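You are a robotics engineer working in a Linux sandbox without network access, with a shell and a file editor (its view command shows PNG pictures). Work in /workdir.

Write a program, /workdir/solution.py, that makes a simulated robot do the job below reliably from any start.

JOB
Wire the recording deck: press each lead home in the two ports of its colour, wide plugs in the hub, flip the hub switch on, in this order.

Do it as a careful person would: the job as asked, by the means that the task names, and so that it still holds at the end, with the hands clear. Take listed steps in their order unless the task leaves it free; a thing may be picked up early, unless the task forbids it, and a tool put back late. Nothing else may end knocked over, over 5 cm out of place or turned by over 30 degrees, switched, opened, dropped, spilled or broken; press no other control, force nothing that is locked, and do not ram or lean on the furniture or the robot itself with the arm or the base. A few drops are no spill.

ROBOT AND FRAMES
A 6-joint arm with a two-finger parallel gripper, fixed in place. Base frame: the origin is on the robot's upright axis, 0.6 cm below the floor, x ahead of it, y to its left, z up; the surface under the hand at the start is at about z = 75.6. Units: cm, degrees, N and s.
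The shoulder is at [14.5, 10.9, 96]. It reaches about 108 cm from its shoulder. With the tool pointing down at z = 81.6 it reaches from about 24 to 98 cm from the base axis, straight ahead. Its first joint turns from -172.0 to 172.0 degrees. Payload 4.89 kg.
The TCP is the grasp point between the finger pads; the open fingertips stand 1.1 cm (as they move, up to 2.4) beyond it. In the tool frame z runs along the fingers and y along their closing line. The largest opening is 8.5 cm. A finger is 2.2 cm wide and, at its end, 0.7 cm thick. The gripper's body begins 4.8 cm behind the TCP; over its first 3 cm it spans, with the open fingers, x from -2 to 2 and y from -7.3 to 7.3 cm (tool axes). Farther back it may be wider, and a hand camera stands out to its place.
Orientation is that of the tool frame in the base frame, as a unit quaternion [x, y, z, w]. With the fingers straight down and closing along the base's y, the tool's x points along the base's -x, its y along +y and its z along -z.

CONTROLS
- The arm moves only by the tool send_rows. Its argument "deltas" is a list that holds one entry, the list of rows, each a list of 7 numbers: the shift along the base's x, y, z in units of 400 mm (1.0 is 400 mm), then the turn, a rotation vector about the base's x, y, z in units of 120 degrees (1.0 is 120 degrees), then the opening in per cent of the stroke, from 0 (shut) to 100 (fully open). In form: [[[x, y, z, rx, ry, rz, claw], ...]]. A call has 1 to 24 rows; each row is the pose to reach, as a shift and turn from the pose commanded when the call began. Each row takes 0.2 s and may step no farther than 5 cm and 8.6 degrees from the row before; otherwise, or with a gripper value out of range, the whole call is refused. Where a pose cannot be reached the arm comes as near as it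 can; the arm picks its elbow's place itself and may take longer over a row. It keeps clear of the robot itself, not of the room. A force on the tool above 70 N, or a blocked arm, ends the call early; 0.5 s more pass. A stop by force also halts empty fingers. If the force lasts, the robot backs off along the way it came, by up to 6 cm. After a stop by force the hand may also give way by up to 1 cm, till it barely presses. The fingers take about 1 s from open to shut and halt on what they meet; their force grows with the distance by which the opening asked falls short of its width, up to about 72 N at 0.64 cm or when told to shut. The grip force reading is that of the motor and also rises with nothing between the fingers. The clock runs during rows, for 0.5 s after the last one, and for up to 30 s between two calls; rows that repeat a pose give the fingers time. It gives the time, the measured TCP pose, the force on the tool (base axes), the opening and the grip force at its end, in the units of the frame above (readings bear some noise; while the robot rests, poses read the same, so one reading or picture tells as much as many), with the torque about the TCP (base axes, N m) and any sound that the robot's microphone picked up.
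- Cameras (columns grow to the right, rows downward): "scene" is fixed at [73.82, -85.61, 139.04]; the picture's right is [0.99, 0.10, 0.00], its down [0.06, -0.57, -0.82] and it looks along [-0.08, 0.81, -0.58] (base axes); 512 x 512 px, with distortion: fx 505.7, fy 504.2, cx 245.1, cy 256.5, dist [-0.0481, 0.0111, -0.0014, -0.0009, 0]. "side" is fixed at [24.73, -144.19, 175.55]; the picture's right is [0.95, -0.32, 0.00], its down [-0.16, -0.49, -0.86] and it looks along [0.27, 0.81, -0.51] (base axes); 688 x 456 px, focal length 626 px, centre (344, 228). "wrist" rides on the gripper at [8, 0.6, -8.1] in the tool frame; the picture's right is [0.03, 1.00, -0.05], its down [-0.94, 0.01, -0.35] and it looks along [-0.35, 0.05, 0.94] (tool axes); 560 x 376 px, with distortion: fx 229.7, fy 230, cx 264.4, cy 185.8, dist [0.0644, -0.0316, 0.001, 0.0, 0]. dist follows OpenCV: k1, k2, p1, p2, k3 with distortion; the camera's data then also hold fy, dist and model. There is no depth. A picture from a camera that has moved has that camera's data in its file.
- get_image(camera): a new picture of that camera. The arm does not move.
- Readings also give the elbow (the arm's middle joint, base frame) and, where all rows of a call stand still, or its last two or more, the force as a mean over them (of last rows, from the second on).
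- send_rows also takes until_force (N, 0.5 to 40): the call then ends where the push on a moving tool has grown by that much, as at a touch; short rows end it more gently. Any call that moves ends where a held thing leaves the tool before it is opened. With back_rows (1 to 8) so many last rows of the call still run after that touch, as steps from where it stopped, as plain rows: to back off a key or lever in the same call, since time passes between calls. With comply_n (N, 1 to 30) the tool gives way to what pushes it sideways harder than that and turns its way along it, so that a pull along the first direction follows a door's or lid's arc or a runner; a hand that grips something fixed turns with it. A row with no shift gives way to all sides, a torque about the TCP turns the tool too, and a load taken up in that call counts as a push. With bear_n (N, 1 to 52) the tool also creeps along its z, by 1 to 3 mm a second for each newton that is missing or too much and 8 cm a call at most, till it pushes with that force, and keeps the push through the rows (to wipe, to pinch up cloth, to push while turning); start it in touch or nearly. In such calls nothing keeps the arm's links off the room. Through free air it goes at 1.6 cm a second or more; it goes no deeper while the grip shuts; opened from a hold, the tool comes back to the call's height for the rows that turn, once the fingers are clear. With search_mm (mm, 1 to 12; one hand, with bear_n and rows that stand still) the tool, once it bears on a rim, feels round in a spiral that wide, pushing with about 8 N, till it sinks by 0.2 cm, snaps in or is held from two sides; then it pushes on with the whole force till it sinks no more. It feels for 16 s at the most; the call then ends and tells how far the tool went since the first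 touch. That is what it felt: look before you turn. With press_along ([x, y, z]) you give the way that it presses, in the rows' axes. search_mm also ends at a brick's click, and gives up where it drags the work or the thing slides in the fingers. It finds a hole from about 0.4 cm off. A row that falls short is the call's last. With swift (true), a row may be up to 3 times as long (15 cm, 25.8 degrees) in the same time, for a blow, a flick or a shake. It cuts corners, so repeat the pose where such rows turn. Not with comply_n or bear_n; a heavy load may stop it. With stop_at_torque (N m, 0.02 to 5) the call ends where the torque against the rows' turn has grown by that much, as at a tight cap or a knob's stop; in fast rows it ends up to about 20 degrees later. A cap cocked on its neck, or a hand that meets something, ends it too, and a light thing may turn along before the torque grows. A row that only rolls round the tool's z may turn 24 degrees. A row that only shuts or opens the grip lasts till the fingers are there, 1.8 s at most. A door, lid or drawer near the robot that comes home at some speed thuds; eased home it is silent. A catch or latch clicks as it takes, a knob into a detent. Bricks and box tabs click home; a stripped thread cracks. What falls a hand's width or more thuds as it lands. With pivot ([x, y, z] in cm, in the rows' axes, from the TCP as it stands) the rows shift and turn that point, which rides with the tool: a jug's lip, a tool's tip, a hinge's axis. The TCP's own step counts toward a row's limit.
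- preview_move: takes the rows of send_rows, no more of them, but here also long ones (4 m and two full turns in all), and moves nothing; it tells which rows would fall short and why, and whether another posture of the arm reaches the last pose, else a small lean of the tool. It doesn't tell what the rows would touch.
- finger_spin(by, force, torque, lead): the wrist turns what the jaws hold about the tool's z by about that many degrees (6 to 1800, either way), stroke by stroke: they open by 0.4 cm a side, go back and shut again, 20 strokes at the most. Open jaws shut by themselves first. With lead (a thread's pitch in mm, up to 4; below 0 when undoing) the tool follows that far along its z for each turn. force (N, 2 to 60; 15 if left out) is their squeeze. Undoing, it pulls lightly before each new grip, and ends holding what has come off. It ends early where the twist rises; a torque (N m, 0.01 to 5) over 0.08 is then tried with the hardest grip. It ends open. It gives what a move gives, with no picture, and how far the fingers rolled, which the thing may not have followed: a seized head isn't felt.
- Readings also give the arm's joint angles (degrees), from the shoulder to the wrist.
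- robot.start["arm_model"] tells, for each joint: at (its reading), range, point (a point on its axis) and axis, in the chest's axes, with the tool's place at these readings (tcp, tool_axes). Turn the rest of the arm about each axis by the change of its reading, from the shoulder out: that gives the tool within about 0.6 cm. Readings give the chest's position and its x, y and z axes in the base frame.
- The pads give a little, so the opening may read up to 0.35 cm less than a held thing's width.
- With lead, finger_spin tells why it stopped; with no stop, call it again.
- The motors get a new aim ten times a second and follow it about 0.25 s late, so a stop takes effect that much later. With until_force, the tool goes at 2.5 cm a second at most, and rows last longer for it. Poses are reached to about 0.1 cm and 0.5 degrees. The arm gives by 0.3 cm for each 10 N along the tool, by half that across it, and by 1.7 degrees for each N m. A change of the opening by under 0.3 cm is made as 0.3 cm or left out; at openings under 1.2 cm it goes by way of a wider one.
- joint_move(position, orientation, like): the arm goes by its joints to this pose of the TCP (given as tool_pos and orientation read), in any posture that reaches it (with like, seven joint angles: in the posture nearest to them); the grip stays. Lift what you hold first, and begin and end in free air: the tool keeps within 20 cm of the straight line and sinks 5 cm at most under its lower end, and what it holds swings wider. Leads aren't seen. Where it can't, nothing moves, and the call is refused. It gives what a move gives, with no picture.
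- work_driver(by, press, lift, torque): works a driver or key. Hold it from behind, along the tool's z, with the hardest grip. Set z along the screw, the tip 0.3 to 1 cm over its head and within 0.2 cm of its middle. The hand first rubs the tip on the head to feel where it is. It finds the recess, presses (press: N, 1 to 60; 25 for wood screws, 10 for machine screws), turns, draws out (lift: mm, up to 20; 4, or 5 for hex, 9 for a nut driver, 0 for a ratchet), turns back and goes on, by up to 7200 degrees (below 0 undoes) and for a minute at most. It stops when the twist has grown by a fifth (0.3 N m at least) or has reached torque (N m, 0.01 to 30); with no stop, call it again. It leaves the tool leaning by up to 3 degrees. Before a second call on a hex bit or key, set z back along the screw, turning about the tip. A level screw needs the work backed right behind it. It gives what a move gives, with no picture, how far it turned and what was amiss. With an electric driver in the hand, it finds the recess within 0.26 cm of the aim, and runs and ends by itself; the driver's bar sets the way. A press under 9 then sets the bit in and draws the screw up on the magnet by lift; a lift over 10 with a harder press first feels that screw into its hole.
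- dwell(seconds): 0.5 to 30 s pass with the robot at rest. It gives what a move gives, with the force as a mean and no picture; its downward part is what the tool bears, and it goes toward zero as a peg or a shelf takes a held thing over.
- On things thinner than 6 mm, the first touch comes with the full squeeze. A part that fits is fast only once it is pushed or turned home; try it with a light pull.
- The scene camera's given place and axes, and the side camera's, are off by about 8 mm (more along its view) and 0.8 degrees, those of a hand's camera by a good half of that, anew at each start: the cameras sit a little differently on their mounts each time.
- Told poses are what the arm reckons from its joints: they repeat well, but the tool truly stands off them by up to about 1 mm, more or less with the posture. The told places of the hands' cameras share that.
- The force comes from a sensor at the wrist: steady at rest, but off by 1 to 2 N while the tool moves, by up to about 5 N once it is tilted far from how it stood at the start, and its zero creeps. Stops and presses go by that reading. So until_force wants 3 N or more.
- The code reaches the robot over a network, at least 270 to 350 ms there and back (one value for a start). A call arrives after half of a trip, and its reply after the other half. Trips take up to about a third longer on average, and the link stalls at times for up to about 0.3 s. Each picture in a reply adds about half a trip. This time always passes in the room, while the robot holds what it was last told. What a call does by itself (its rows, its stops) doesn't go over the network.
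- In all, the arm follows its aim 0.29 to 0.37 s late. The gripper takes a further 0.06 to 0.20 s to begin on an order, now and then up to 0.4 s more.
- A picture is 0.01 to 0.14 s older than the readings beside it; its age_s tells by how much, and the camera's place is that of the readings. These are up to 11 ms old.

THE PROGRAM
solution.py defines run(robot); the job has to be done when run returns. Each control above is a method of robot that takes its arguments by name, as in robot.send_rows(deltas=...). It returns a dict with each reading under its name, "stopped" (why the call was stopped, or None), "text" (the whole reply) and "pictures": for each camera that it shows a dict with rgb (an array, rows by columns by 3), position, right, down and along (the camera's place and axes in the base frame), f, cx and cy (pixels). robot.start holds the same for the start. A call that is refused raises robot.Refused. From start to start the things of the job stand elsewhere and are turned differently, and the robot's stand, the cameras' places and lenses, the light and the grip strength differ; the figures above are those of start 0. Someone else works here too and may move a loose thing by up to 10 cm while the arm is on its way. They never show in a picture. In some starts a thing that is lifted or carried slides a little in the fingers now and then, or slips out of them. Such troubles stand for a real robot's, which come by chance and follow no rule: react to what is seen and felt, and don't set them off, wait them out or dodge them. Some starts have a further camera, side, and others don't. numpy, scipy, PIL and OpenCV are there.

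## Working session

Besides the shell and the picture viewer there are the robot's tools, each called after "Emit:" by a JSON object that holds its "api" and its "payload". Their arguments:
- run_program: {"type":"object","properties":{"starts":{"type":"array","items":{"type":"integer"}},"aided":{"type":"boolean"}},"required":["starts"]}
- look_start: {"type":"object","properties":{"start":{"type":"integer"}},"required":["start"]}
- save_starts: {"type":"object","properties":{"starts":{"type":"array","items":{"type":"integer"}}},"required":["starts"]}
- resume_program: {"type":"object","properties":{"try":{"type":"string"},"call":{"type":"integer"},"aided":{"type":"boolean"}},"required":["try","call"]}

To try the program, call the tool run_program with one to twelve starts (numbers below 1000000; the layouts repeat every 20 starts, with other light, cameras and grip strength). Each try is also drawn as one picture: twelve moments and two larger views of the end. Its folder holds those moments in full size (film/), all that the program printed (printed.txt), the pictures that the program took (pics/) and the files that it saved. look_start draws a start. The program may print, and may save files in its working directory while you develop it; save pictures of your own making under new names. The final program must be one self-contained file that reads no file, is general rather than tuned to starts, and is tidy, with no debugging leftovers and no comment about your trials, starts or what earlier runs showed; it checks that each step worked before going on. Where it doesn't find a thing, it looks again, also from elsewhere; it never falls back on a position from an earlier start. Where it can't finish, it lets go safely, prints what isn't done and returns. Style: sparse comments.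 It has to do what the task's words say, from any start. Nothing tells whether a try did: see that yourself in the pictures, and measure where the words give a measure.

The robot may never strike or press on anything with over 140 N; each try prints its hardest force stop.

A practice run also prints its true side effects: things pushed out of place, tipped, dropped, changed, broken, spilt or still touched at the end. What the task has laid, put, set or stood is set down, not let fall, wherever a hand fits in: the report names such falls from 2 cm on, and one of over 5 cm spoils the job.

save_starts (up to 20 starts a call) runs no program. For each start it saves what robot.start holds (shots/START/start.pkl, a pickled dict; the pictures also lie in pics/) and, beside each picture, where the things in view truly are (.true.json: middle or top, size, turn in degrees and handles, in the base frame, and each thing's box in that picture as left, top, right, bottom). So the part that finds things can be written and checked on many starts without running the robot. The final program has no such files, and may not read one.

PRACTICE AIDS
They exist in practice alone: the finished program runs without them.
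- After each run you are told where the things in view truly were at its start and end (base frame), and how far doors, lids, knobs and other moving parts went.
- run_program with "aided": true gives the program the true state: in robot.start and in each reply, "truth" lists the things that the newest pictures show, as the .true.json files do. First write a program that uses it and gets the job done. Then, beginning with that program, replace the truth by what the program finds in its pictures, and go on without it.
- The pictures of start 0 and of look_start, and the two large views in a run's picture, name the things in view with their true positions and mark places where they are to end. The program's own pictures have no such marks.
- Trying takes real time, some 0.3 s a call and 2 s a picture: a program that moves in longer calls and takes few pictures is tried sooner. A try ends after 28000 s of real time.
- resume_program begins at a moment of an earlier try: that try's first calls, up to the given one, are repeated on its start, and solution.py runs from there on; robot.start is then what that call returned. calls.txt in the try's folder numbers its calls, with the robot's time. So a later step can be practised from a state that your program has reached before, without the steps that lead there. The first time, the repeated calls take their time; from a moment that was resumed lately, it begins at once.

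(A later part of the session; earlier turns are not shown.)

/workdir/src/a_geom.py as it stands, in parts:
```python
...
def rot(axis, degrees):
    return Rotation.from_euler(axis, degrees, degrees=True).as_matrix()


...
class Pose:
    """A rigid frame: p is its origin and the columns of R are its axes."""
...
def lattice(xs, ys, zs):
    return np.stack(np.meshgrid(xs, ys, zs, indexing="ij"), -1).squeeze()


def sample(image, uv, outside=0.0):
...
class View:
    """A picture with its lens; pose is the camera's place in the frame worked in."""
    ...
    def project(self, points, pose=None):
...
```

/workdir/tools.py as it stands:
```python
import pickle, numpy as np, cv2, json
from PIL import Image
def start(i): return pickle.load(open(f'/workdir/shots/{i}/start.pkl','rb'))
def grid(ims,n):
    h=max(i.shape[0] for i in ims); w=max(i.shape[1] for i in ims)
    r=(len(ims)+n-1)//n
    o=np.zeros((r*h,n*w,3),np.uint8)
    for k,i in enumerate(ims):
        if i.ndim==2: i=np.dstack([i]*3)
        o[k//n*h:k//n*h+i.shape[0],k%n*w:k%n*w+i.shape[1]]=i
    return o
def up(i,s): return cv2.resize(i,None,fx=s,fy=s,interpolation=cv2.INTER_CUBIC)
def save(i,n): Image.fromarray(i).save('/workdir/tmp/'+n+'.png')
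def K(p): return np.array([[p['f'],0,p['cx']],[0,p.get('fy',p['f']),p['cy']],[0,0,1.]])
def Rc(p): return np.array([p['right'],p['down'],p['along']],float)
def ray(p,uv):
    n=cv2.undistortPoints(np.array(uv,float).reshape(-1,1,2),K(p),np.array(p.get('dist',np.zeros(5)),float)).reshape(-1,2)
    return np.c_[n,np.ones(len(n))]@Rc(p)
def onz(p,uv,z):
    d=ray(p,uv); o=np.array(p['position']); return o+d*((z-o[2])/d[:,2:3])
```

Emit:
{"api": "run_program", "payload": {"starts": [0,3,9,11,12], "aided": true}}

```text
start 0: the program ran to its end; ended at 93 s after 58 calls; force stops 0; side effects: none; picture: runs/003_start0/film.png
truly, at the start (base frame, cm): red lead middle [72.9, -19.7, 77.0]; wide red plug middle [82.7, -25.2, 77.2], turned -99.0 degrees; narrow red plug middle [78.8, -27.9, 77.2], turned -125.0 degrees; yellow lead middle [81.9, 14.6, 77.0]; wide yellow plug middle [90.8, 8.2, 77.2], turned -145.0 degrees; narrow yellow plug middle [88.7, 6.3, 77.2], turned -133.0 degrees; green lead middle [64.1, -41.5, 77.1]; wide green plug middle [71.7, -41.0, 77.2], turned -112.0 degrees; narrow green plug middle [75.8, -40.3, 77.3], turned -117.0 degrees; white lead middle [75.3, -12.3, 77.1]; wide white plug middle [85.7, -14.2, 77.2], turned -57.0 degrees; narrow white plug middle [85.0, -9.7, 77.2], turned -80.0 degrees; orange lead middle [69.0, -27.1, 77.1]; round orange plug middle [80.0, -30.7, 77.3], turned -110.0 degrees; round orange plug middle [77.8, -33.3, 77.3], turned -108.0 degrees; blue lead middle [73.6, -2.6, 77.0]
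truly, at the end (base frame, cm): red lead middle [72.9, -19.7, 77.0]; wide red plug middle [82.7, -25.2, 77.2], turned -99.0 degrees; narrow red plug middle [78.8, -27.9, 77.2], turned -125.0 degrees; yellow lead middle [81.9, 14.6, 77.0]; wide yellow plug middle [90.8, 8.2, 77.2], turned -145.0 degrees; narrow yellow plug middle [88.7, 6.3, 77.2], turned -133.0 degrees; green lead middle [64.1, -41.5, 77.1]; wide green plug middle [71.7, -41.0, 77.2], turned -112.0 degrees; narrow green plug middle [75.8, -40.3, 77.3], turned -117.0 degrees; white lead middle [75.3, -12.3, 77.1]; wide white plug middle [85.7, -14.2, 77.2], turned -57.0 degrees; narrow white plug middle [85.0, -9.7, 77.2], turned -80.0 degrees; orange lead middle [69.0, -27.1, 77.1]; round orange plug middle [80.0, -30.7, 77.3], turned -110.0 degrees; round orange plug middle [77.8, -33.3, 77.3], turned -109.0 degrees; blue lead middle [73.6, -2.7, 77.0]
wrist_torque: [0.03, -0.07, 0.0] | opening: 1.2 | gripper_force: 0.0 | stopped in row 18: the force on the tool changed by as much as was asked; the commanded pose now lies on the row's line, as far along as the tool got
50 dwell {'seconds': 1} time: 77.3 | tool_pos: [69.26, 5.42, 79.22] | orientation: [0.112, 0.994, 0.001, 0.002] | force: [-0.5, -0.2, 0.0] | mean force: [-0.3, -0.21, 0.03] | wrist_torque: [0.03, -0.08, -0.01] | opening: 1.2 | gripper_force: 0.0
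51 send_rows {} time: 79.1 | tool_pos: [69.26, 5.42, 79.22] | orientation: [0.112, 0.994, 0.001, 0.002] | force: [-0.2, 0.0, -0.1] | mean force: [-0.27, -0.24, 0.0] | wrist_torque: [0.0, -0.05, -0.01] | opening: 1.2 | gripper_force: 0.0
52 send_rows {} time: 80.9 | tool_pos: [69.28, 5.41, 79.33] | orientation: [0.112, 0.994, 0.001, 0.002] | force: [-0.5, 0.0, -0.4] | mean force: [-0.53, -0.15, -0.19] | wrist_torque: [0.0, -0.08, -0.01] | opening: 1.2 | gripper_force: 0.0
53 send_rows {} time: 82.7 | tool_pos: [69.28, 5.41, 79.33] | orientation: [0.112, 0.994, 0.001, 0.002] | force: [-0.3, -0.2, -0.2] | mean force: [-0.56, -0.13, -0.24] | wrist_torque: [0.02, -0.06, 0.0] | opening: 1.2 | gripper_force: 0.1
54 send_rows {} time: 84.5 | tool_pos: [69.26, 5.42, 79.43] | orientation: [0.112, 0.994, 0.001, 0.002] | force: [-0.1, -0.1, -0.6] | mean force: [-0.3, -0.26, -0.53] | wrist_torque: [0.01, -0.02, -0.01] | opening: 1.2 | gripper_force: 0.0
55 send_rows {} time: 86.3 | tool_pos: [69.26, 5.42, 81.43] | orientation: [0.112, 0.994, 0.001, 0.002] | force: [0.4, 0.0, -0.4] | mean force: [0.19, 0.1, -0.51] | wrist_torque: [0.0, 0.05, -0.02] | opening: 2.6 | gripper_force: 0.0
56 send_rows {'until_force': 4} time: 88.7 | tool_pos: [69.26, 5.43, 79.16] | orientation: [0.112, 0.994, 0.0, 0.001] | force: [0.9, 0.4, 0.5] | wrist_torque: [-0.07, 0.03, 0.02] | opening: 2.6 | gripper_force: 0.0 | stopped in row 8: the force on the tool changed by as much as was asked; the commanded pose now lies on the row's line, as far along as the tool got
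57 dwell {'seconds': 1} time: 90.6 | tool_pos: [69.26, 5.42, 79.16] | orientation: [0.112, 0.994, 0.001, 0.002] | force: [0.5, 0.0, 0.2] | mean force: [0.4, 0.27, 0.24] | wrist_torque: [0.01, 0.07, 0.0] | opening: 2.6 | gripper_force: 0.0
58 send_rows {} time: 92.5 | tool_pos: [69.3, 5.41, 81.15] | orientation: [0.112, 0.994, 0.001, 0.002] | force: [-0.2, 0.0, -0.7] | mean force: [-0.29, 0.02, -0.56] | wrist_torque: [-0.02, -0.02, -0.02] | opening: 2.6 | gripper_force: 0.1

start 3: the program ran to its end; ended at 96 s after 59 calls; force stops 0; side effects: none; picture: runs/003_start3/film.png
truly, at the start (base frame, cm): red lead middle [41.6, 45.8, 75.5]; wide red plug middle [47.0, 55.7, 75.7], turned -45.0 degrees; narrow red plug middle [49.9, 52.7, 75.7], turned -44.0 degrees; yellow lead middle [19.1, 74.0, 75.4]; wide yellow plug middle [29.5, 78.1, 75.7], turned -112.0 degrees; narrow yellow plug middle [29.8, 71.0, 75.7], turned -100.0 degrees; green lead middle [57.9, 30.9, 75.5]; wide green plug middle [58.2, 41.0, 75.7], turned -36.0 degrees; narrow green plug middle [65.9, 40.3, 75.7], turned -11.0 degrees; white lead middle [36.1, 54.5, 75.7]; wide white plug middle [44.8, 62.7, 75.8], turned -18.0 degrees; narrow white plug middle [42.5, 59.8, 75.7], turned -36.0 degrees; orange lead middle [47.5, 40.2, 75.5]; round orange plug middle [53.4, 50.8, 75.8], turned -39.0 degrees; round orange plug middle [58.4, 43.8, 75.8], turned -65.0 degrees; blue lead middle [30.3, 62.2, 75.5]
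truly, at the end (base frame, cm): red lead middle [41.6, 45.8, 75.5]; wide red plug middle [47.0, 55.7, 75.7], turned -45.0 degrees; narrow red plug middle [49.9, 52.7, 75.7], turned -42.0 degrees; yellow lead middle [19.1, 74.0, 75.4]; wide yellow plug middle [29.5, 78.1, 75.7], turned -112.0 degrees; narrow yellow plug middle [29.8, 71.0, 75.7], turned -100.0 degrees; green lead middle [57.9, 30.9, 75.5]; wide green plug middle [58.2, 41.0, 75.7], turned -36.0 degrees; narrow green plug middle [65.9, 40.3, 75.7], turned -11.0 degrees; white lead middle [36.1, 54.5, 75.7]; wide white plug middle [44.8, 62.7, 75.8], turned -18.0 degrees; narrow white plug middle [42.5, 59.8, 75.7], turned -36.0 degrees; orange lead middle [47.5, 40.2, 75.5]; round orange plug middle [53.4, 50.8, 75.8], turned -39.0 degrees; round orange plug middle [58.4, 43.8, 75.8], turned -65.0 degrees; blue lead middle [30.3, 62.2, 75.5]
torque: [-0.01, -0.02, 0.01] | opening: 1.23 | gripper_force: 0.0 | stopped in row 3: the force on the tool changed by as much as was asked; the commanded pose now lies on the row's line, as far along as the tool got
51 dwell {'seconds': 1} time: 80.0 | tool_pos: [21.68, 57.26, 77.7] | orientation: [-0.392, 0.92, 0.001, 0.002] | force: [0.0, 0.0, 0.5] | mean force: [-0.08, 0.14, 0.51] | wrist_torque: [0.02, -0.02, 0.01] | opening: 1.23 | gripper_force: 0.0
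52 send_rows {} time: 81.8 | tool_pos: [21.68, 57.26, 77.7] | orientation: [-0.392, 0.92, 0.001, 0.002] | force: [-0.1, 0.1, 0.4] | mean force: [-0.11, 0.15, 0.47] | wrist_torque: [0.02, -0.02, 0.02] | opening: 1.23 | gripper_force: 0.1
53 send_rows {} time: 83.6 | tool_pos: [21.71, 57.27, 77.79] | orientation: [-0.392, 0.92, 0.001, 0.002] | force: [-0.2, 0.2, 0.1] | mean force: [-0.17, 0.13, 0.28] | wrist_torque: [-0.01, -0.02, 0.02] | opening: 1.23 | gripper_force: 0.0
54 send_rows {} time: 85.4 | tool_pos: [21.71, 57.26, 77.79] | orientation: [-0.392, 0.92, 0.001, 0.002] | force: [-0.1, 0.2, 0.2] | mean force: [-0.11, 0.15, 0.27] | wrist_torque: [-0.01, -0.03, 0.04] | opening: 1.23 | gripper_force: 0.0
55 send_rows {} time: 87.2 | tool_pos: [21.7, 57.27, 77.9] | orientation: [-0.392, 0.92, 0.001, 0.002] | force: [0.1, 0.1, 0.1] | mean force: [-0.04, 0.02, -0.07] | wrist_torque: [0.01, 0.01, 0.02] | opening: 1.23 | gripper_force: 0.0
56 send_rows {} time: 89.0 | tool_pos: [21.74, 57.29, 79.9] | orientation: [-0.392, 0.92, 0.0, 0.001] | force: [-0.1, 0.0, -0.4] | mean force: [-0.24, -0.11, -0.15] | wrist_torque: [0.0, -0.01, 0.0] | opening: 2.63 | gripper_force: 0.1
57 send_rows {'until_force': 4} time: 91.5 | tool_pos: [21.74, 57.28, 77.65] | orientation: [-0.392, 0.92, 0.0, 0.001] | force: [0.1, 0.5, 1.3] | wrist_torque: [-0.04, -0.03, 0.02] | opening: 2.63 | gripper_force: 0.0 | stopped in row 7: the force on the tool changed by as much as was asked; the commanded pose now lies on the row's line, as far along as the tool got
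58 dwell {'seconds': 1} time: 93.4 | tool_pos: [21.74, 57.28, 77.65] | orientation: [-0.392, 0.92, 0.001, 0.002] | force: [0.2, 0.2, 0.7] | mean force: [0.07, 0.23, 0.62] | wrist_torque: [-0.01, 0.01, 0.01] | opening: 2.63 | gripper_force: 0.0
59 send_rows {} time: 95.4 | tool_pos: [21.73, 57.29, 79.66] | orientation: [-0.392, 0.92, 0.001, 0.002] | force: [0.0, 0.1, -0.2] | mean force: [-0.15, -0.03, -0.06] | wrist_torque: [0.01, -0.02, 0.02] | opening: 2.63 | gripper_force: 0.0

start 9: the program ran to its end; ended at 93 s after 58 calls; force stops 0; side effects: none; picture: runs/003_start9/film.png
truly, at the start (base frame, cm): red lead middle [71.4, -5.0, 75.8]; wide red plug middle [82.4, -4.6, 76.0], turned -79.0 degrees; narrow red plug middle [81.7, -7.7, 76.0], turned -96.0 degrees; yellow lead middle [74.3, 22.5, 75.8]; wide yellow plug middle [84.1, 25.0, 76.0], turned -100.0 degrees; narrow yellow plug middle [85.8, 18.2, 76.0], turned -103.0 degrees; green lead middle [62.6, -27.9, 75.8]; wide green plug middle [70.5, -26.2, 76.0], turned -108.0 degrees; narrow green plug middle [74.8, -26.4, 76.0], turned -61.0 degrees; white lead middle [70.5, 3.7, 75.8]; wide white plug middle [80.8, 5.3, 76.0], turned -100.0 degrees; narrow white plug middle [81.5, 0.8, 76.0], turned -116.0 degrees; orange lead middle [65.7, -15.5, 75.8]; round orange plug middle [77.5, -10.4, 76.1], turned -78.0 degrees; round orange plug middle [75.4, -20.3, 76.1], turned -80.0 degrees; blue lead middle [72.6, 11.4, 75.8]
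truly, at the end (base frame, cm): red lead middle [71.4, -5.0, 75.8]; wide red plug middle [82.4, -4.6, 76.0], turned -79.0 degrees; narrow red plug middle [81.7, -7.7, 76.0], turned -96.0 degrees; yellow lead middle [74.3, 22.5, 75.8]; wide yellow plug middle [84.1, 25.0, 76.0], turned -100.0 degrees; narrow yellow plug middle [85.8, 18.2, 76.0], turned -103.0 degrees; green lead middle [62.6, -27.9, 75.8]; wide green plug middle [70.5, -26.2, 76.0], turned -108.0 degrees; narrow green plug middle [74.8, -26.4, 76.0], turned -61.0 degrees; white lead middle [70.5, 3.7, 75.8]; wide white plug middle [80.8, 5.3, 76.0], turned -100.0 degrees; narrow white plug middle [81.5, 0.8, 76.0], turned -116.0 degrees; orange lead middle [65.7, -15.5, 75.8]; round orange plug middle [77.5, -10.4, 76.1], turned -78.0 degrees; round orange plug middle [75.4, -20.3, 76.1], turned -80.0 degrees; blue lead middle [72.6, 11.4, 75.8]
rque: [0.05, 0.01, 0.01] | opening: 1.15 | gripper_force: 0.1 | stopped in row 24: the force on the tool changed by as much as was asked; the commanded pose now lies on the row's line, as far along as the tool got
50 dwell {'seconds': 1} time: 77.4 | tool_pos: [67.23, 16.24, 77.94] | orientation: [0.082, 0.997, 0.0, 0.001] | force: [-0.4, -0.3, -0.2] | mean force: [-0.04, -0.29, 0.06] | wrist_torque: [0.04, -0.05, 0.01] | opening: 1.15 | gripper_force: 0.1
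51 send_rows {} time: 79.2 | tool_pos: [67.23, 16.24, 77.94] | orientation: [0.082, 0.997, 0.0, 0.001] | force: [-0.1, -0.3, 0.1] | mean force: [-0.08, -0.28, -0.03] | wrist_torque: [0.05, 0.0, 0.01] | opening: 1.15 | gripper_force: 0.1
52 send_rows {} time: 81.1 | tool_pos: [67.23, 16.23, 78.03] | orientation: [0.082, 0.997, 0.0, 0.001] | force: [0.0, -0.1, -0.1] | mean force: [-0.12, -0.11, -0.16] | wrist_torque: [0.01, -0.01, 0.01] | opening: 1.15 | gripper_force: 0.1
53 send_rows {} time: 82.9 | tool_pos: [67.23, 16.23, 78.03] | orientation: [0.082, 0.997, 0.0, 0.001] | force: [-0.1, -0.2, -0.2] | mean force: [-0.15, -0.11, -0.15] | wrist_torque: [0.04, -0.02, 0.0] | opening: 1.15 | gripper_force: 0.0
54 send_rows {} time: 84.7 | tool_pos: [67.21, 16.22, 78.14] | orientation: [0.082, 0.997, 0.0, 0.001] | force: [-0.2, -0.1, -0.4] | mean force: [-0.02, -0.1, -0.08] | wrist_torque: [0.02, -0.02, 0.0] | opening: 1.15 | gripper_force: 0.0
55 send_rows {} time: 86.5 | tool_pos: [67.2, 16.23, 80.14] | orientation: [0.082, 0.997, 0.0, 0.001] | force: [0.2, -0.3, -1.0] | mean force: [-0.09, -0.09, -0.67] | wrist_torque: [0.02, 0.04, -0.01] | opening: 2.55 | gripper_force: 0.0
56 send_rows {'until_force': 4} time: 88.9 | tool_pos: [67.21, 16.24, 77.89] | orientation: [0.082, 0.997, 0.0, 0.001] | force: [0.5, -0.2, 1.0] | wrist_torque: [0.04, 0.06, 0.0] | opening: 2.55 | gripper_force: 0.1 | stopped in row 8: the force on the tool changed by as much as was asked; the commanded pose now lies on the row's line, as far along as the tool got
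57 dwell {'seconds': 1} time: 90.7 | tool_pos: [67.2, 16.24, 77.9] | orientation: [0.082, 0.997, 0.0, 0.001] | force: [-0.1, -0.3, 0.4] | mean force: [0.06, -0.28, 0.36] | wrist_torque: [0.07, 0.01, 0.01] | opening: 2.55 | gripper_force: 0.0
58 send_rows {} time: 92.5 | tool_pos: [67.21, 16.25, 79.86] | orientation: [0.082, 0.997, 0.0, 0.001] | force: [0.0, -0.5, -0.9] | mean force: [-0.08, -0.43, -0.4] | wrist_torque: [0.06, -0.01, -0.01] | opening: 2.55 | gripper_force: 0.2

start 11: the program ran to its end; ended at 87 s after 58 calls; force stops 0; side effects: none; picture: runs/003_start11/film.png
truly, at the start (base frame, cm): red lead middle [70.7, 13.8, 77.4]; wide red plug middle [80.0, 17.2, 77.6], turned -98.0 degrees; narrow red plug middle [82.3, 13.0, 77.6], turned -103.0 degrees; yellow lead middle [66.9, 44.3, 77.2]; wide yellow plug middle [76.8, 45.5, 77.6], turned -113.0 degrees; narrow yellow plug middle [78.1, 39.4, 77.6], turned -102.0 degrees; green lead middle [77.2, -12.2, 77.4]; wide green plug middle [84.5, -2.4, 77.6], turned -41.0 degrees; narrow green plug middle [84.9, -7.0, 77.6], turned -22.0 degrees; white lead middle [68.8, 18.8, 77.4]; wide white plug middle [78.6, 22.4, 77.6], turned -71.0 degrees; narrow white plug middle [80.1, 20.1, 77.6], turned -75.0 degrees; orange lead middle [71.2, -4.3, 77.4]; round orange plug middle [77.7, 5.7, 77.7], turned -35.0 degrees; round orange plug middle [80.5, 1.1, 77.7], turned -46.0 degrees; blue lead middle [67.8, 27.6, 77.4]
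truly, at the end (base frame, cm): red lead middle [70.7, 13.8, 77.4]; wide red plug middle [80.0, 17.2, 77.6], turned -98.0 degrees; narrow red plug middle [82.3, 13.0, 77.6], turned -103.0 degrees; yellow lead middle [66.9, 44.3, 77.2]; wide yellow plug middle [76.8, 45.5, 77.6], turned -113.0 degrees; narrow yellow plug middle [78.1, 39.4, 77.6], turned -102.0 degrees; green lead middle [77.2, -12.2, 77.4]; wide green plug middle [84.5, -2.4, 77.6], turned -41.0 degrees; narrow green plug middle [84.9, -7.0, 77.6], turned -22.0 degrees; white lead middle [68.8, 18.8, 77.4]; wide white plug middle [78.6, 22.4, 77.6], turned -71.0 degrees; narrow white plug middle [80.1, 20.1, 77.6], turned -75.0 degrees; orange lead middle [71.2, -4.3, 77.4]; round orange plug middle [77.7, 5.7, 77.7], turned -35.0 degrees; round orange plug middle [80.5, 1.1, 77.7], turned -45.0 degrees; blue lead middle [67.8, 27.6, 77.4]
 wrist_torque: [0.1, -0.03, 0.01] | opening: 1.24 | gripper_force: 0.1 | stopped in row 17: the force on the tool changed by as much as was asked; the commanded pose now lies on the row's line, as far along as the tool got
50 dwell {'seconds': 1} time: 72.3 | tool_pos: [59.05, 32.42, 79.58] | orientation: [-0.131, 0.991, 0.0, 0.0] | force: [0.0, -0.6, -0.5] | mean force: [-0.01, -0.62, -0.33] | wrist_torque: [0.11, -0.01, 0.01] | opening: 1.24 | gripper_force: 0.1
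51 send_rows {} time: 74.0 | tool_pos: [59.05, 32.42, 79.58] | orientation: [-0.131, 0.991, 0.0, 0.0] | force: [0.1, -0.6, -0.2] | mean force: [-0.04, -0.64, -0.29] | wrist_torque: [0.11, 0.0, 0.0] | opening: 1.24 | gripper_force: 0.0
52 send_rows {} time: 75.8 | tool_pos: [59.07, 32.42, 79.67] | orientation: [-0.131, 0.991, 0.0, 0.0] | force: [0.4, -0.7, -0.4] | mean force: [0.27, -0.86, -0.26] | wrist_torque: [0.12, 0.02, 0.02] | opening: 1.24 | gripper_force: 0.0
53 send_rows {} time: 77.6 | tool_pos: [59.07, 32.42, 79.67] | orientation: [-0.131, 0.991, 0.0, 0.0] | force: [0.2, -0.7, -0.4] | mean force: [0.27, -0.85, -0.3] | wrist_torque: [0.13, 0.0, 0.02] | opening: 1.24 | gripper_force: 0.0
54 send_rows {} time: 79.3 | tool_pos: [59.05, 32.42, 79.76] | orientation: [-0.131, 0.991, 0.0, 0.0] | force: [0.3, -0.5, -0.4] | mean force: [0.18, -0.69, -0.24] | wrist_torque: [0.09, 0.01, 0.01] | opening: 1.24 | gripper_force: 0.2
55 send_rows {} time: 81.0 | tool_pos: [59.09, 32.43, 81.76] | orientation: [-0.131, 0.991, 0.0, 0.0] | force: [-0.4, -0.5, -0.8] | mean force: [-0.39, -0.44, -0.58] | wrist_torque: [0.08, -0.09, -0.02] | opening: 2.64 | gripper_force: 0.1
56 send_rows {'until_force': 4} time: 83.5 | tool_pos: [59.12, 32.44, 79.51] | orientation: [-0.131, 0.991, 0.0, 0.0] | force: [0.0, -0.4, 0.5] | wrist_torque: [0.07, -0.02, 0.01] | opening: 2.64 | gripper_force: 0.0 | stopped in row 8: the force on the tool changed by as much as was asked; the commanded pose now lies on the row's line, as far along as the tool got
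57 dwell {'seconds': 1} time: 85.3 | tool_pos: [59.12, 32.44, 79.51] | orientation: [-0.131, 0.991, 0.0, 0.0] | force: [-0.2, -0.3, 0.0] | mean force: [-0.13, -0.4, 0.1] | wrist_torque: [0.04, -0.01, 0.01] | opening: 2.64 | gripper_force: 0.0
58 send_rows {} time: 87.0 | tool_pos: [59.13, 32.45, 81.53] | orientation: [-0.131, 0.991, 0.0, 0.0] | force: [0.0, -0.6, -1.3] | mean force: [-0.16, -0.51, -0.82] | wrist_torque: [0.11, -0.02, -0.02] | opening: 2.64 | gripper_force: 0.0

start 12: the program ran to its end; ended at 89 s after 58 calls; force stops 0; side effects: none; picture: runs/003_start12/film.png
truly, at the start (base frame, cm): red lead middle [44.2, 43.0, 75.8]; wide red plug middle [45.4, 53.9, 76.0], turned -23.0 degrees; narrow red plug middle [50.4, 52.5, 76.0], turned -24.0 degrees; yellow lead middle [25.5, 62.3, 75.9]; wide yellow plug middle [31.7, 72.6, 76.0], turned -15.0 degrees; narrow yellow plug middle [29.4, 70.4, 76.0], turned -27.0 degrees; green lead middle [61.9, 30.1, 75.9]; wide green plug middle [68.1, 40.6, 76.1], turned -16.0 degrees; narrow green plug middle [66.1, 37.4, 76.0], turned -17.0 degrees; white lead middle [40.2, 49.8, 75.9]; wide white plug middle [43.4, 61.7, 76.0], turned -1.0 degrees; narrow white plug middle [42.1, 58.2, 76.0], turned -8.0 degrees; orange lead middle [46.3, 33.1, 75.8]; round orange plug middle [50.9, 42.9, 76.1], turned -52.0 degrees; round orange plug middle [57.0, 38.5, 76.1], turned -59.0 degrees; blue lead middle [28.2, 57.1, 75.9]
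truly, at the end (base frame, cm): red lead middle [44.2, 43.0, 75.8]; wide red plug middle [45.4, 53.9, 76.0], turned -23.0 degrees; narrow red plug middle [50.4, 52.5, 76.0], turned -24.0 degrees; yellow lead middle [25.5, 62.3, 75.9]; wide yellow plug middle [31.7, 72.6, 76.0], turned -15.0 degrees; narrow yellow plug middle [29.4, 70.5, 76.0], turned -26.0 degrees; green lead middle [61.9, 30.1, 75.9]; wide green plug middle [68.1, 40.6, 76.1], turned -16.0 degrees; narrow green plug middle [66.1, 37.4, 76.0], turned -17.0 degrees; white lead middle [40.2, 49.8, 75.9]; wide white plug middle [43.4, 61.7, 76.0], turned -2.0 degrees; narrow white plug middle [42.1, 58.2, 76.0], turned -8.0 degrees; orange lead middle [46.3, 33.1, 75.8]; round orange plug middle [50.9, 42.9, 76.1], turned -52.0 degrees; round orange plug middle [57.0, 38.5, 76.1], turned -59.0 degrees; blue lead middle [28.2, 57.1, 75.9]
0.1, 0.2, 1.7] | wrist_torque: [-0.03, 0.0, 0.0] | opening: 1.15 | gripper_force: 0.1 | stopped in row 24: the force on the tool changed by as much as was asked; the commanded pose now lies on the row's line, as far along as the tool got
50 dwell {'seconds': 1} time: 74.7 | tool_pos: [22.04, 54.37, 78.31] | orientation: [-0.414, 0.91, 0.0, 0.001] | force: [0.2, 0.4, 1.6] | mean force: [0.12, 0.34, 1.72] | wrist_torque: [-0.07, 0.05, 0.0] | opening: 1.15 | gripper_force: 0.0
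51 send_rows {} time: 76.4 | tool_pos: [22.04, 54.37, 78.32] | orientation: [-0.414, 0.91, 0.0, 0.001] | force: [0.1, 0.4, 1.0] | mean force: [0.12, 0.46, 0.85] | wrist_torque: [-0.07, 0.03, 0.0] | opening: 1.15 | gripper_force: 0.1
52 send_rows {} time: 78.2 | tool_pos: [22.04, 54.37, 78.32] | orientation: [-0.414, 0.91, 0.0, 0.001] | force: [-0.2, 0.5, 0.8] | mean force: [0.09, 0.45, 0.74] | wrist_torque: [-0.08, -0.01, -0.01] | opening: 1.15 | gripper_force: 0.0
53 send_rows {} time: 79.9 | tool_pos: [22.05, 54.37, 78.43] | orientation: [-0.414, 0.91, 0.0, 0.001] | force: [0.0, 0.1, -0.1] | mean force: [0.09, 0.21, 0.04] | wrist_torque: [-0.01, 0.03, 0.0] | opening: 1.15 | gripper_force: 0.0
54 send_rows {} time: 81.7 | tool_pos: [22.05, 54.37, 78.42] | orientation: [-0.414, 0.91, 0.0, 0.001] | force: [0.1, 0.0, 0.2] | mean force: [0.08, 0.16, 0.01] | wrist_torque: [0.0, 0.03, 0.0] | opening: 1.15 | gripper_force: 0.0
55 send_rows {} time: 83.4 | tool_pos: [22.07, 54.37, 80.37] | orientation: [-0.414, 0.91, 0.0, 0.001] | force: [-0.1, 0.3, -0.8] | mean force: [-0.18, 0.29, -0.4] | wrist_torque: [-0.02, 0.0, -0.02] | opening: 2.56 | gripper_force: 0.0
56 send_rows {'until_force': 4} time: 85.7 | tool_pos: [22.05, 54.39, 78.25] | orientation: [-0.414, 0.91, 0.001, 0.0] | force: [-0.7, -0.1, 2.6] | wrist_torque: [-0.04, 0.04, 0.01] | opening: 2.59 | gripper_force: 0.0 | stopped in row 7: the force on the tool changed by as much as was asked; the commanded pose now lies on the row's line, as far along as the tool got
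57 dwell {'seconds': 1} time: 87.5 | tool_pos: [22.04, 54.38, 78.27] | orientation: [-0.414, 0.91, 0.0, 0.001] | force: [-0.4, 0.3, 1.6] | mean force: [-0.35, 0.23, 1.66] | wrist_torque: [-0.05, 0.02, 0.0] | opening: 2.59 | gripper_force: 0.3
58 send_rows {} time: 89.2 | tool_pos: [22.09, 54.33, 80.22] | orientation: [-0.414, 0.91, 0.0, 0.001] | force: [-0.2, 0.4, -0.4] | mean force: [-0.22, 0.14, -0.23] | wrist_torque: [-0.06, 0.0, 0.0] | opening: 2.56 | gripper_force: 0.0
```

```bash
cd /workdir; ls runs
```

```text
002_start0
003_start0
003_start11
003_start12
003_start3
003_start9
```

```bash
cd /workdir && cat >> tools.py <<'E'
def log(run): return pickle.load(open(f'/workdir/runs/{run}/log.pkl','rb'))
def pics(L,c='wrist'): return [r['pictures'][c] for n,k,r in L[1:] if c in r.get('pictures',{})]
def u8(x): return np.clip(np.nan_to_num(x),0,255).astype(np.uint8)
E
python3 -c "
from tools import *
ims=[]
for s in (3,11):
    P=pics(log(f'003_start{s}'))
    ims+=[P[i]['rgb'] for i in (1,3,8,11,14,16)]
save(grid(ims,3),'a')
ims=[]
for s in (0,3,12):
    P=pics(log(f'003_start{s}'),'scene')
    ims+=[up(P[1]['rgb'][90:310,140:360],3)]
P=pics(log(f'003_start0'));ims+=[up(u8(P[k]['rgb'][176:376,140:360]*2.5),3) for k in (18,20)]
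P=pics(log(f'003_start9'));ims+=[up(u8(P[k]['rgb'][176:376,160:380]*2.5),3) for k in (19,)]
save(grid(ims,3),'b')
"
```

```text
(no output)
```

View /workdir/tmp/a.png

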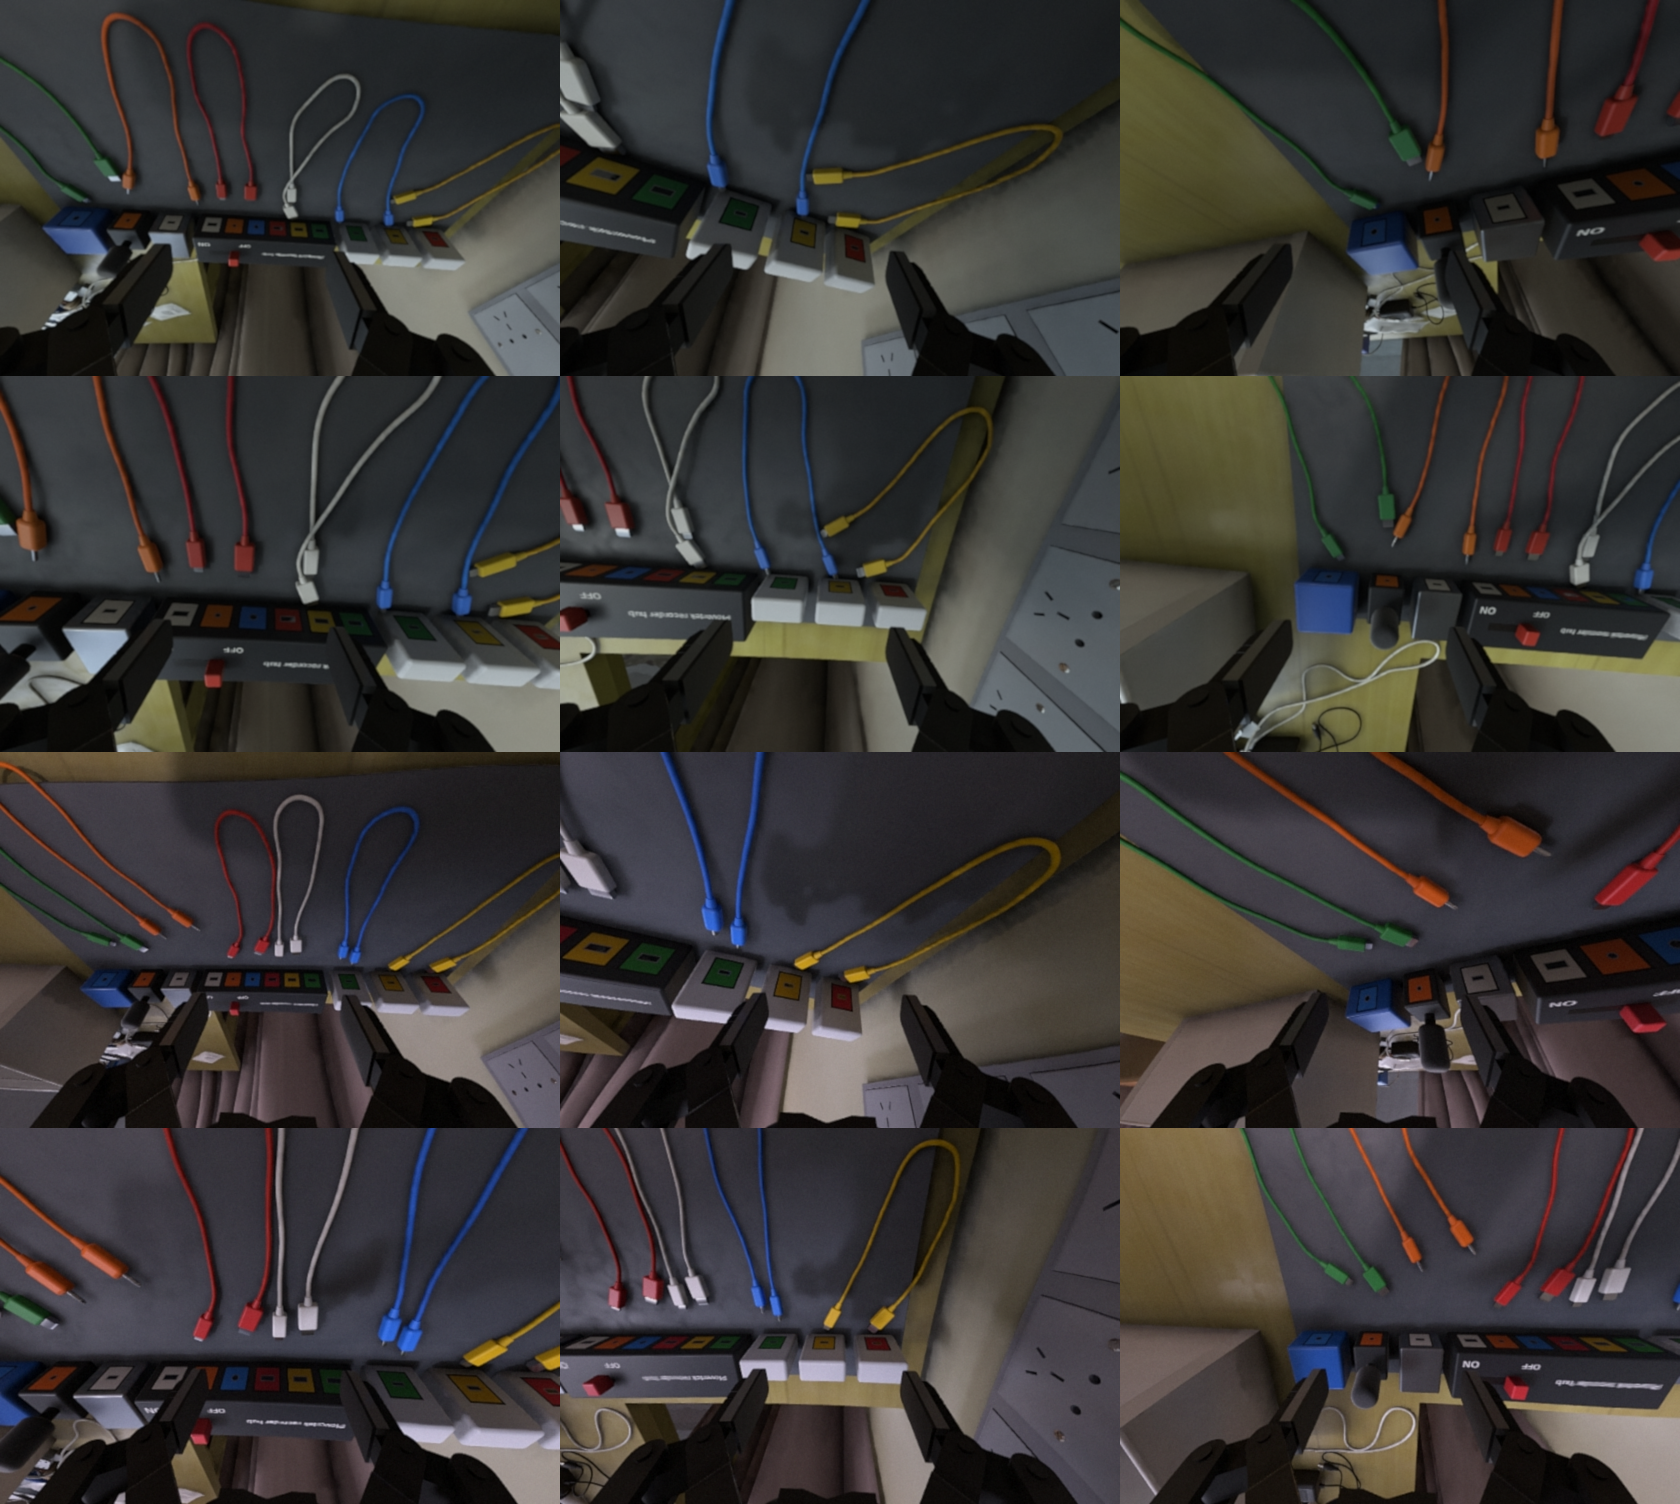

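View /workdir/tmp/b.png

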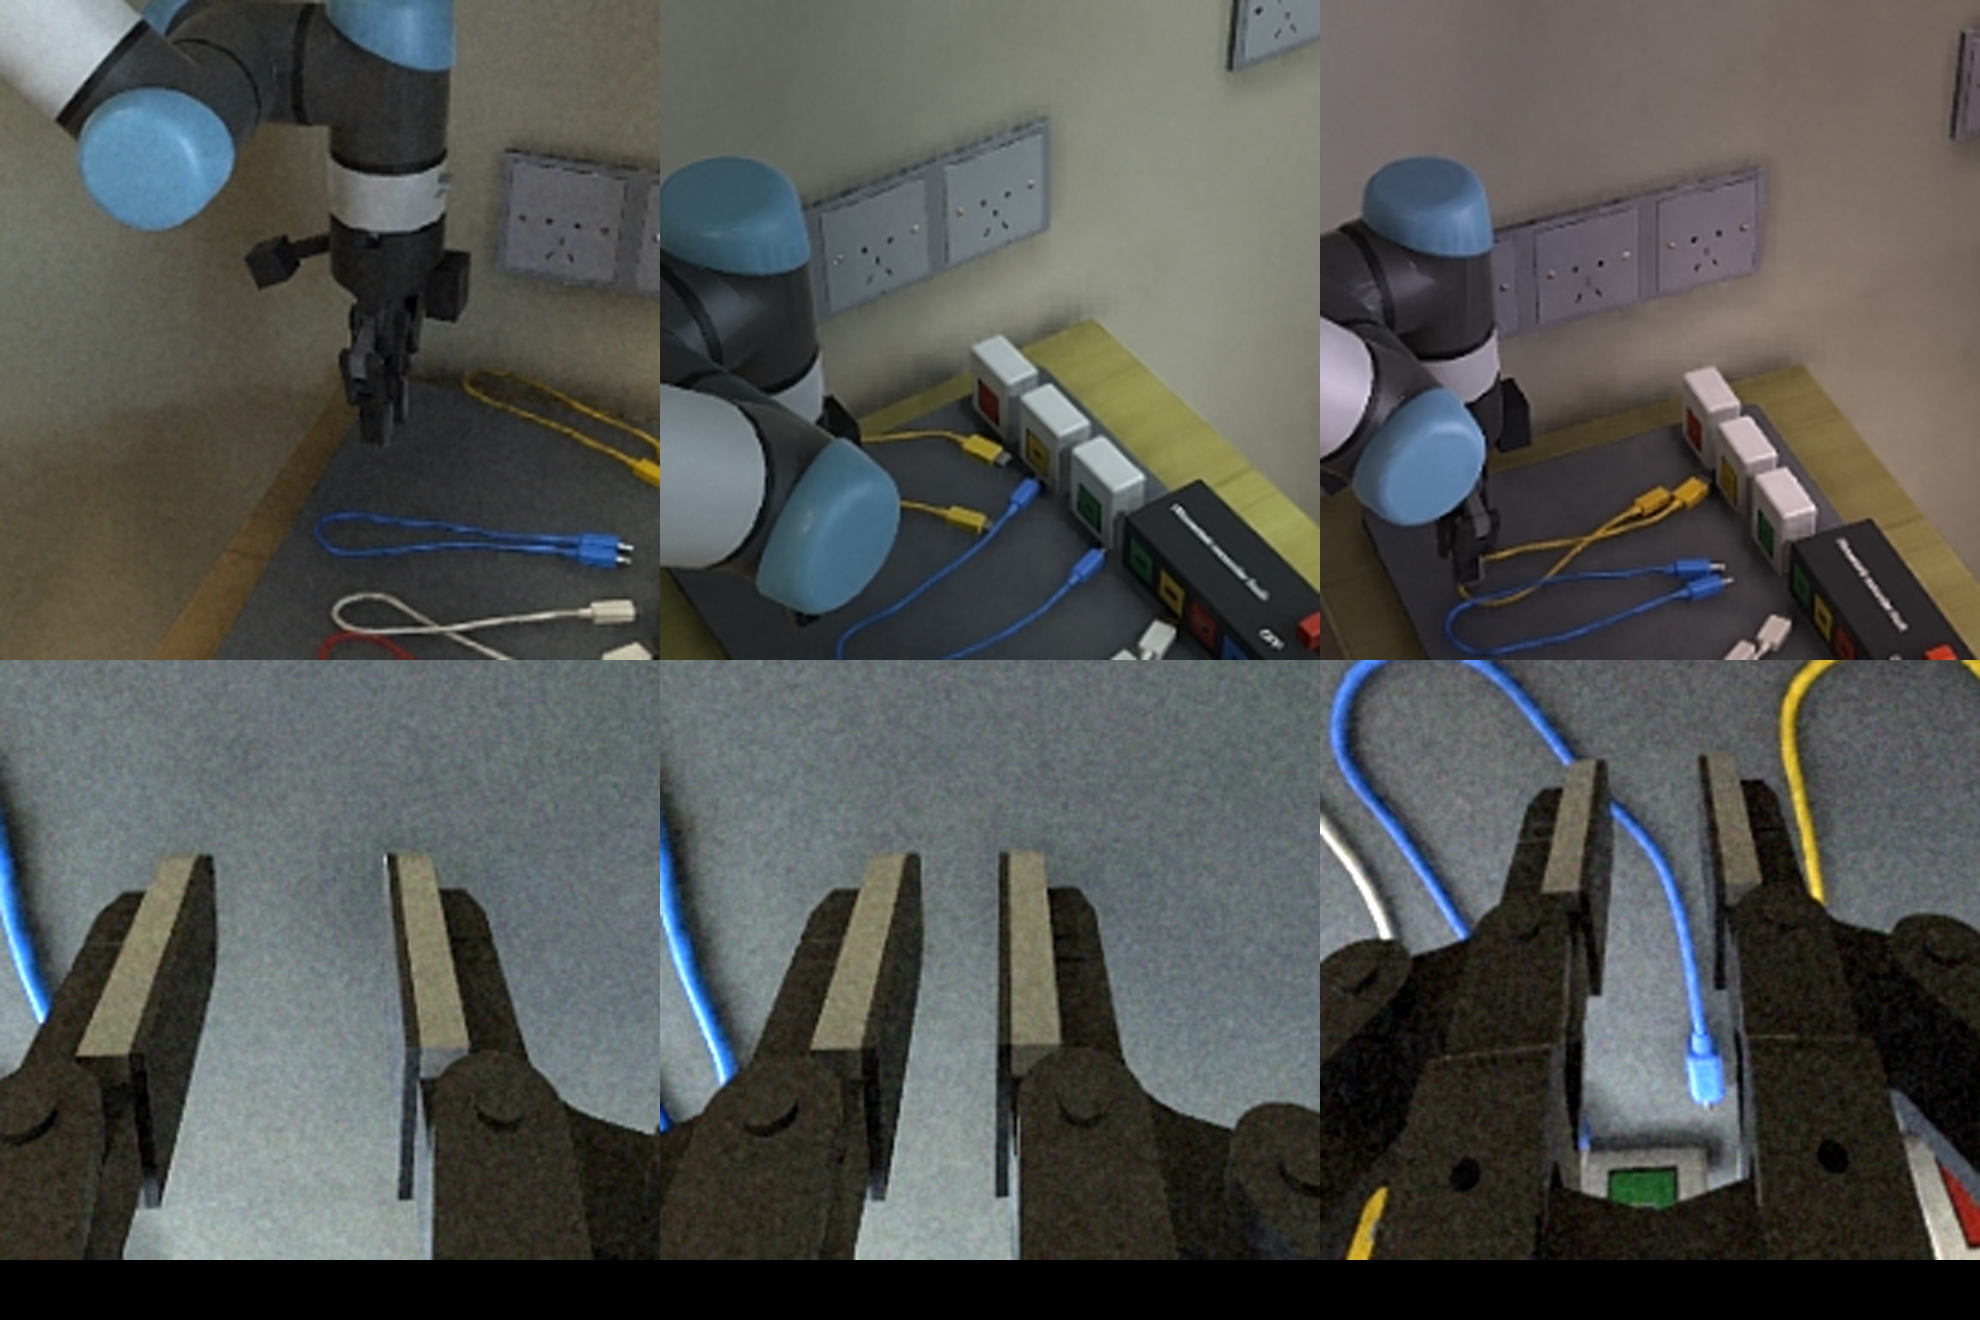

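```bash
cd /workdir && cat > t2.py <<'E'
from tools import *
exec(open('src/a_geom.py').read()+open('src/b_deck.py').read())
L=pickle.load(open('runs/002_start0/log.pkl','rb'))
V=[View(r['pictures']['wrist']) for r in L if 'wrist' in r['pictures']]
V2=[View(p) for p in pics(log('003_start0'))]
G=lattice(0,np.arange(-34,34,.1),np.arange(4.2,.6,-.1)).transpose(1,0,2)
best=[]
for dx in np.arange(-1.5,1.5,.1):
  for yaw in np.arange(-14,-11.5,.2):
    D=Pose((86.7,-17.1,76.8),rot('z',yaw))*Pose((dx,0,0))
    I=np.array([np.log(sample(v.rgb[:255],v.project(D(G)),np.nan)+10) for v in V2[3:9]])
    best.append((np.nanmean(np.nanstd(I,0)),dx,yaw))
_,dx,yaw=min(best); print(dx,yaw)
D=Pose((86.7,-17.1,76.8),rot('z',yaw))*Pose((dx,0,0))
ims=[]
for v,y in zip(V[:4],(-24,-8,8,24)):
    G=lattice(0,np.arange(y-11,y+11,.025),np.arange(9,-1,-.025)).transpose(1,0,2)
    im=u8(sample(v.rgb,v.project(D(G)))*1.6)
    im[::40,::40]=(255,0,255); im[1::40,::40]=(255,0,255); im[::40,1::40]=(255,0,255)
    ims.append(im)
save(grid(ims,2),'a')
E
python3 t2.py 2>/dev/null
```

```text
-0.8999999999999995 -14.0
```

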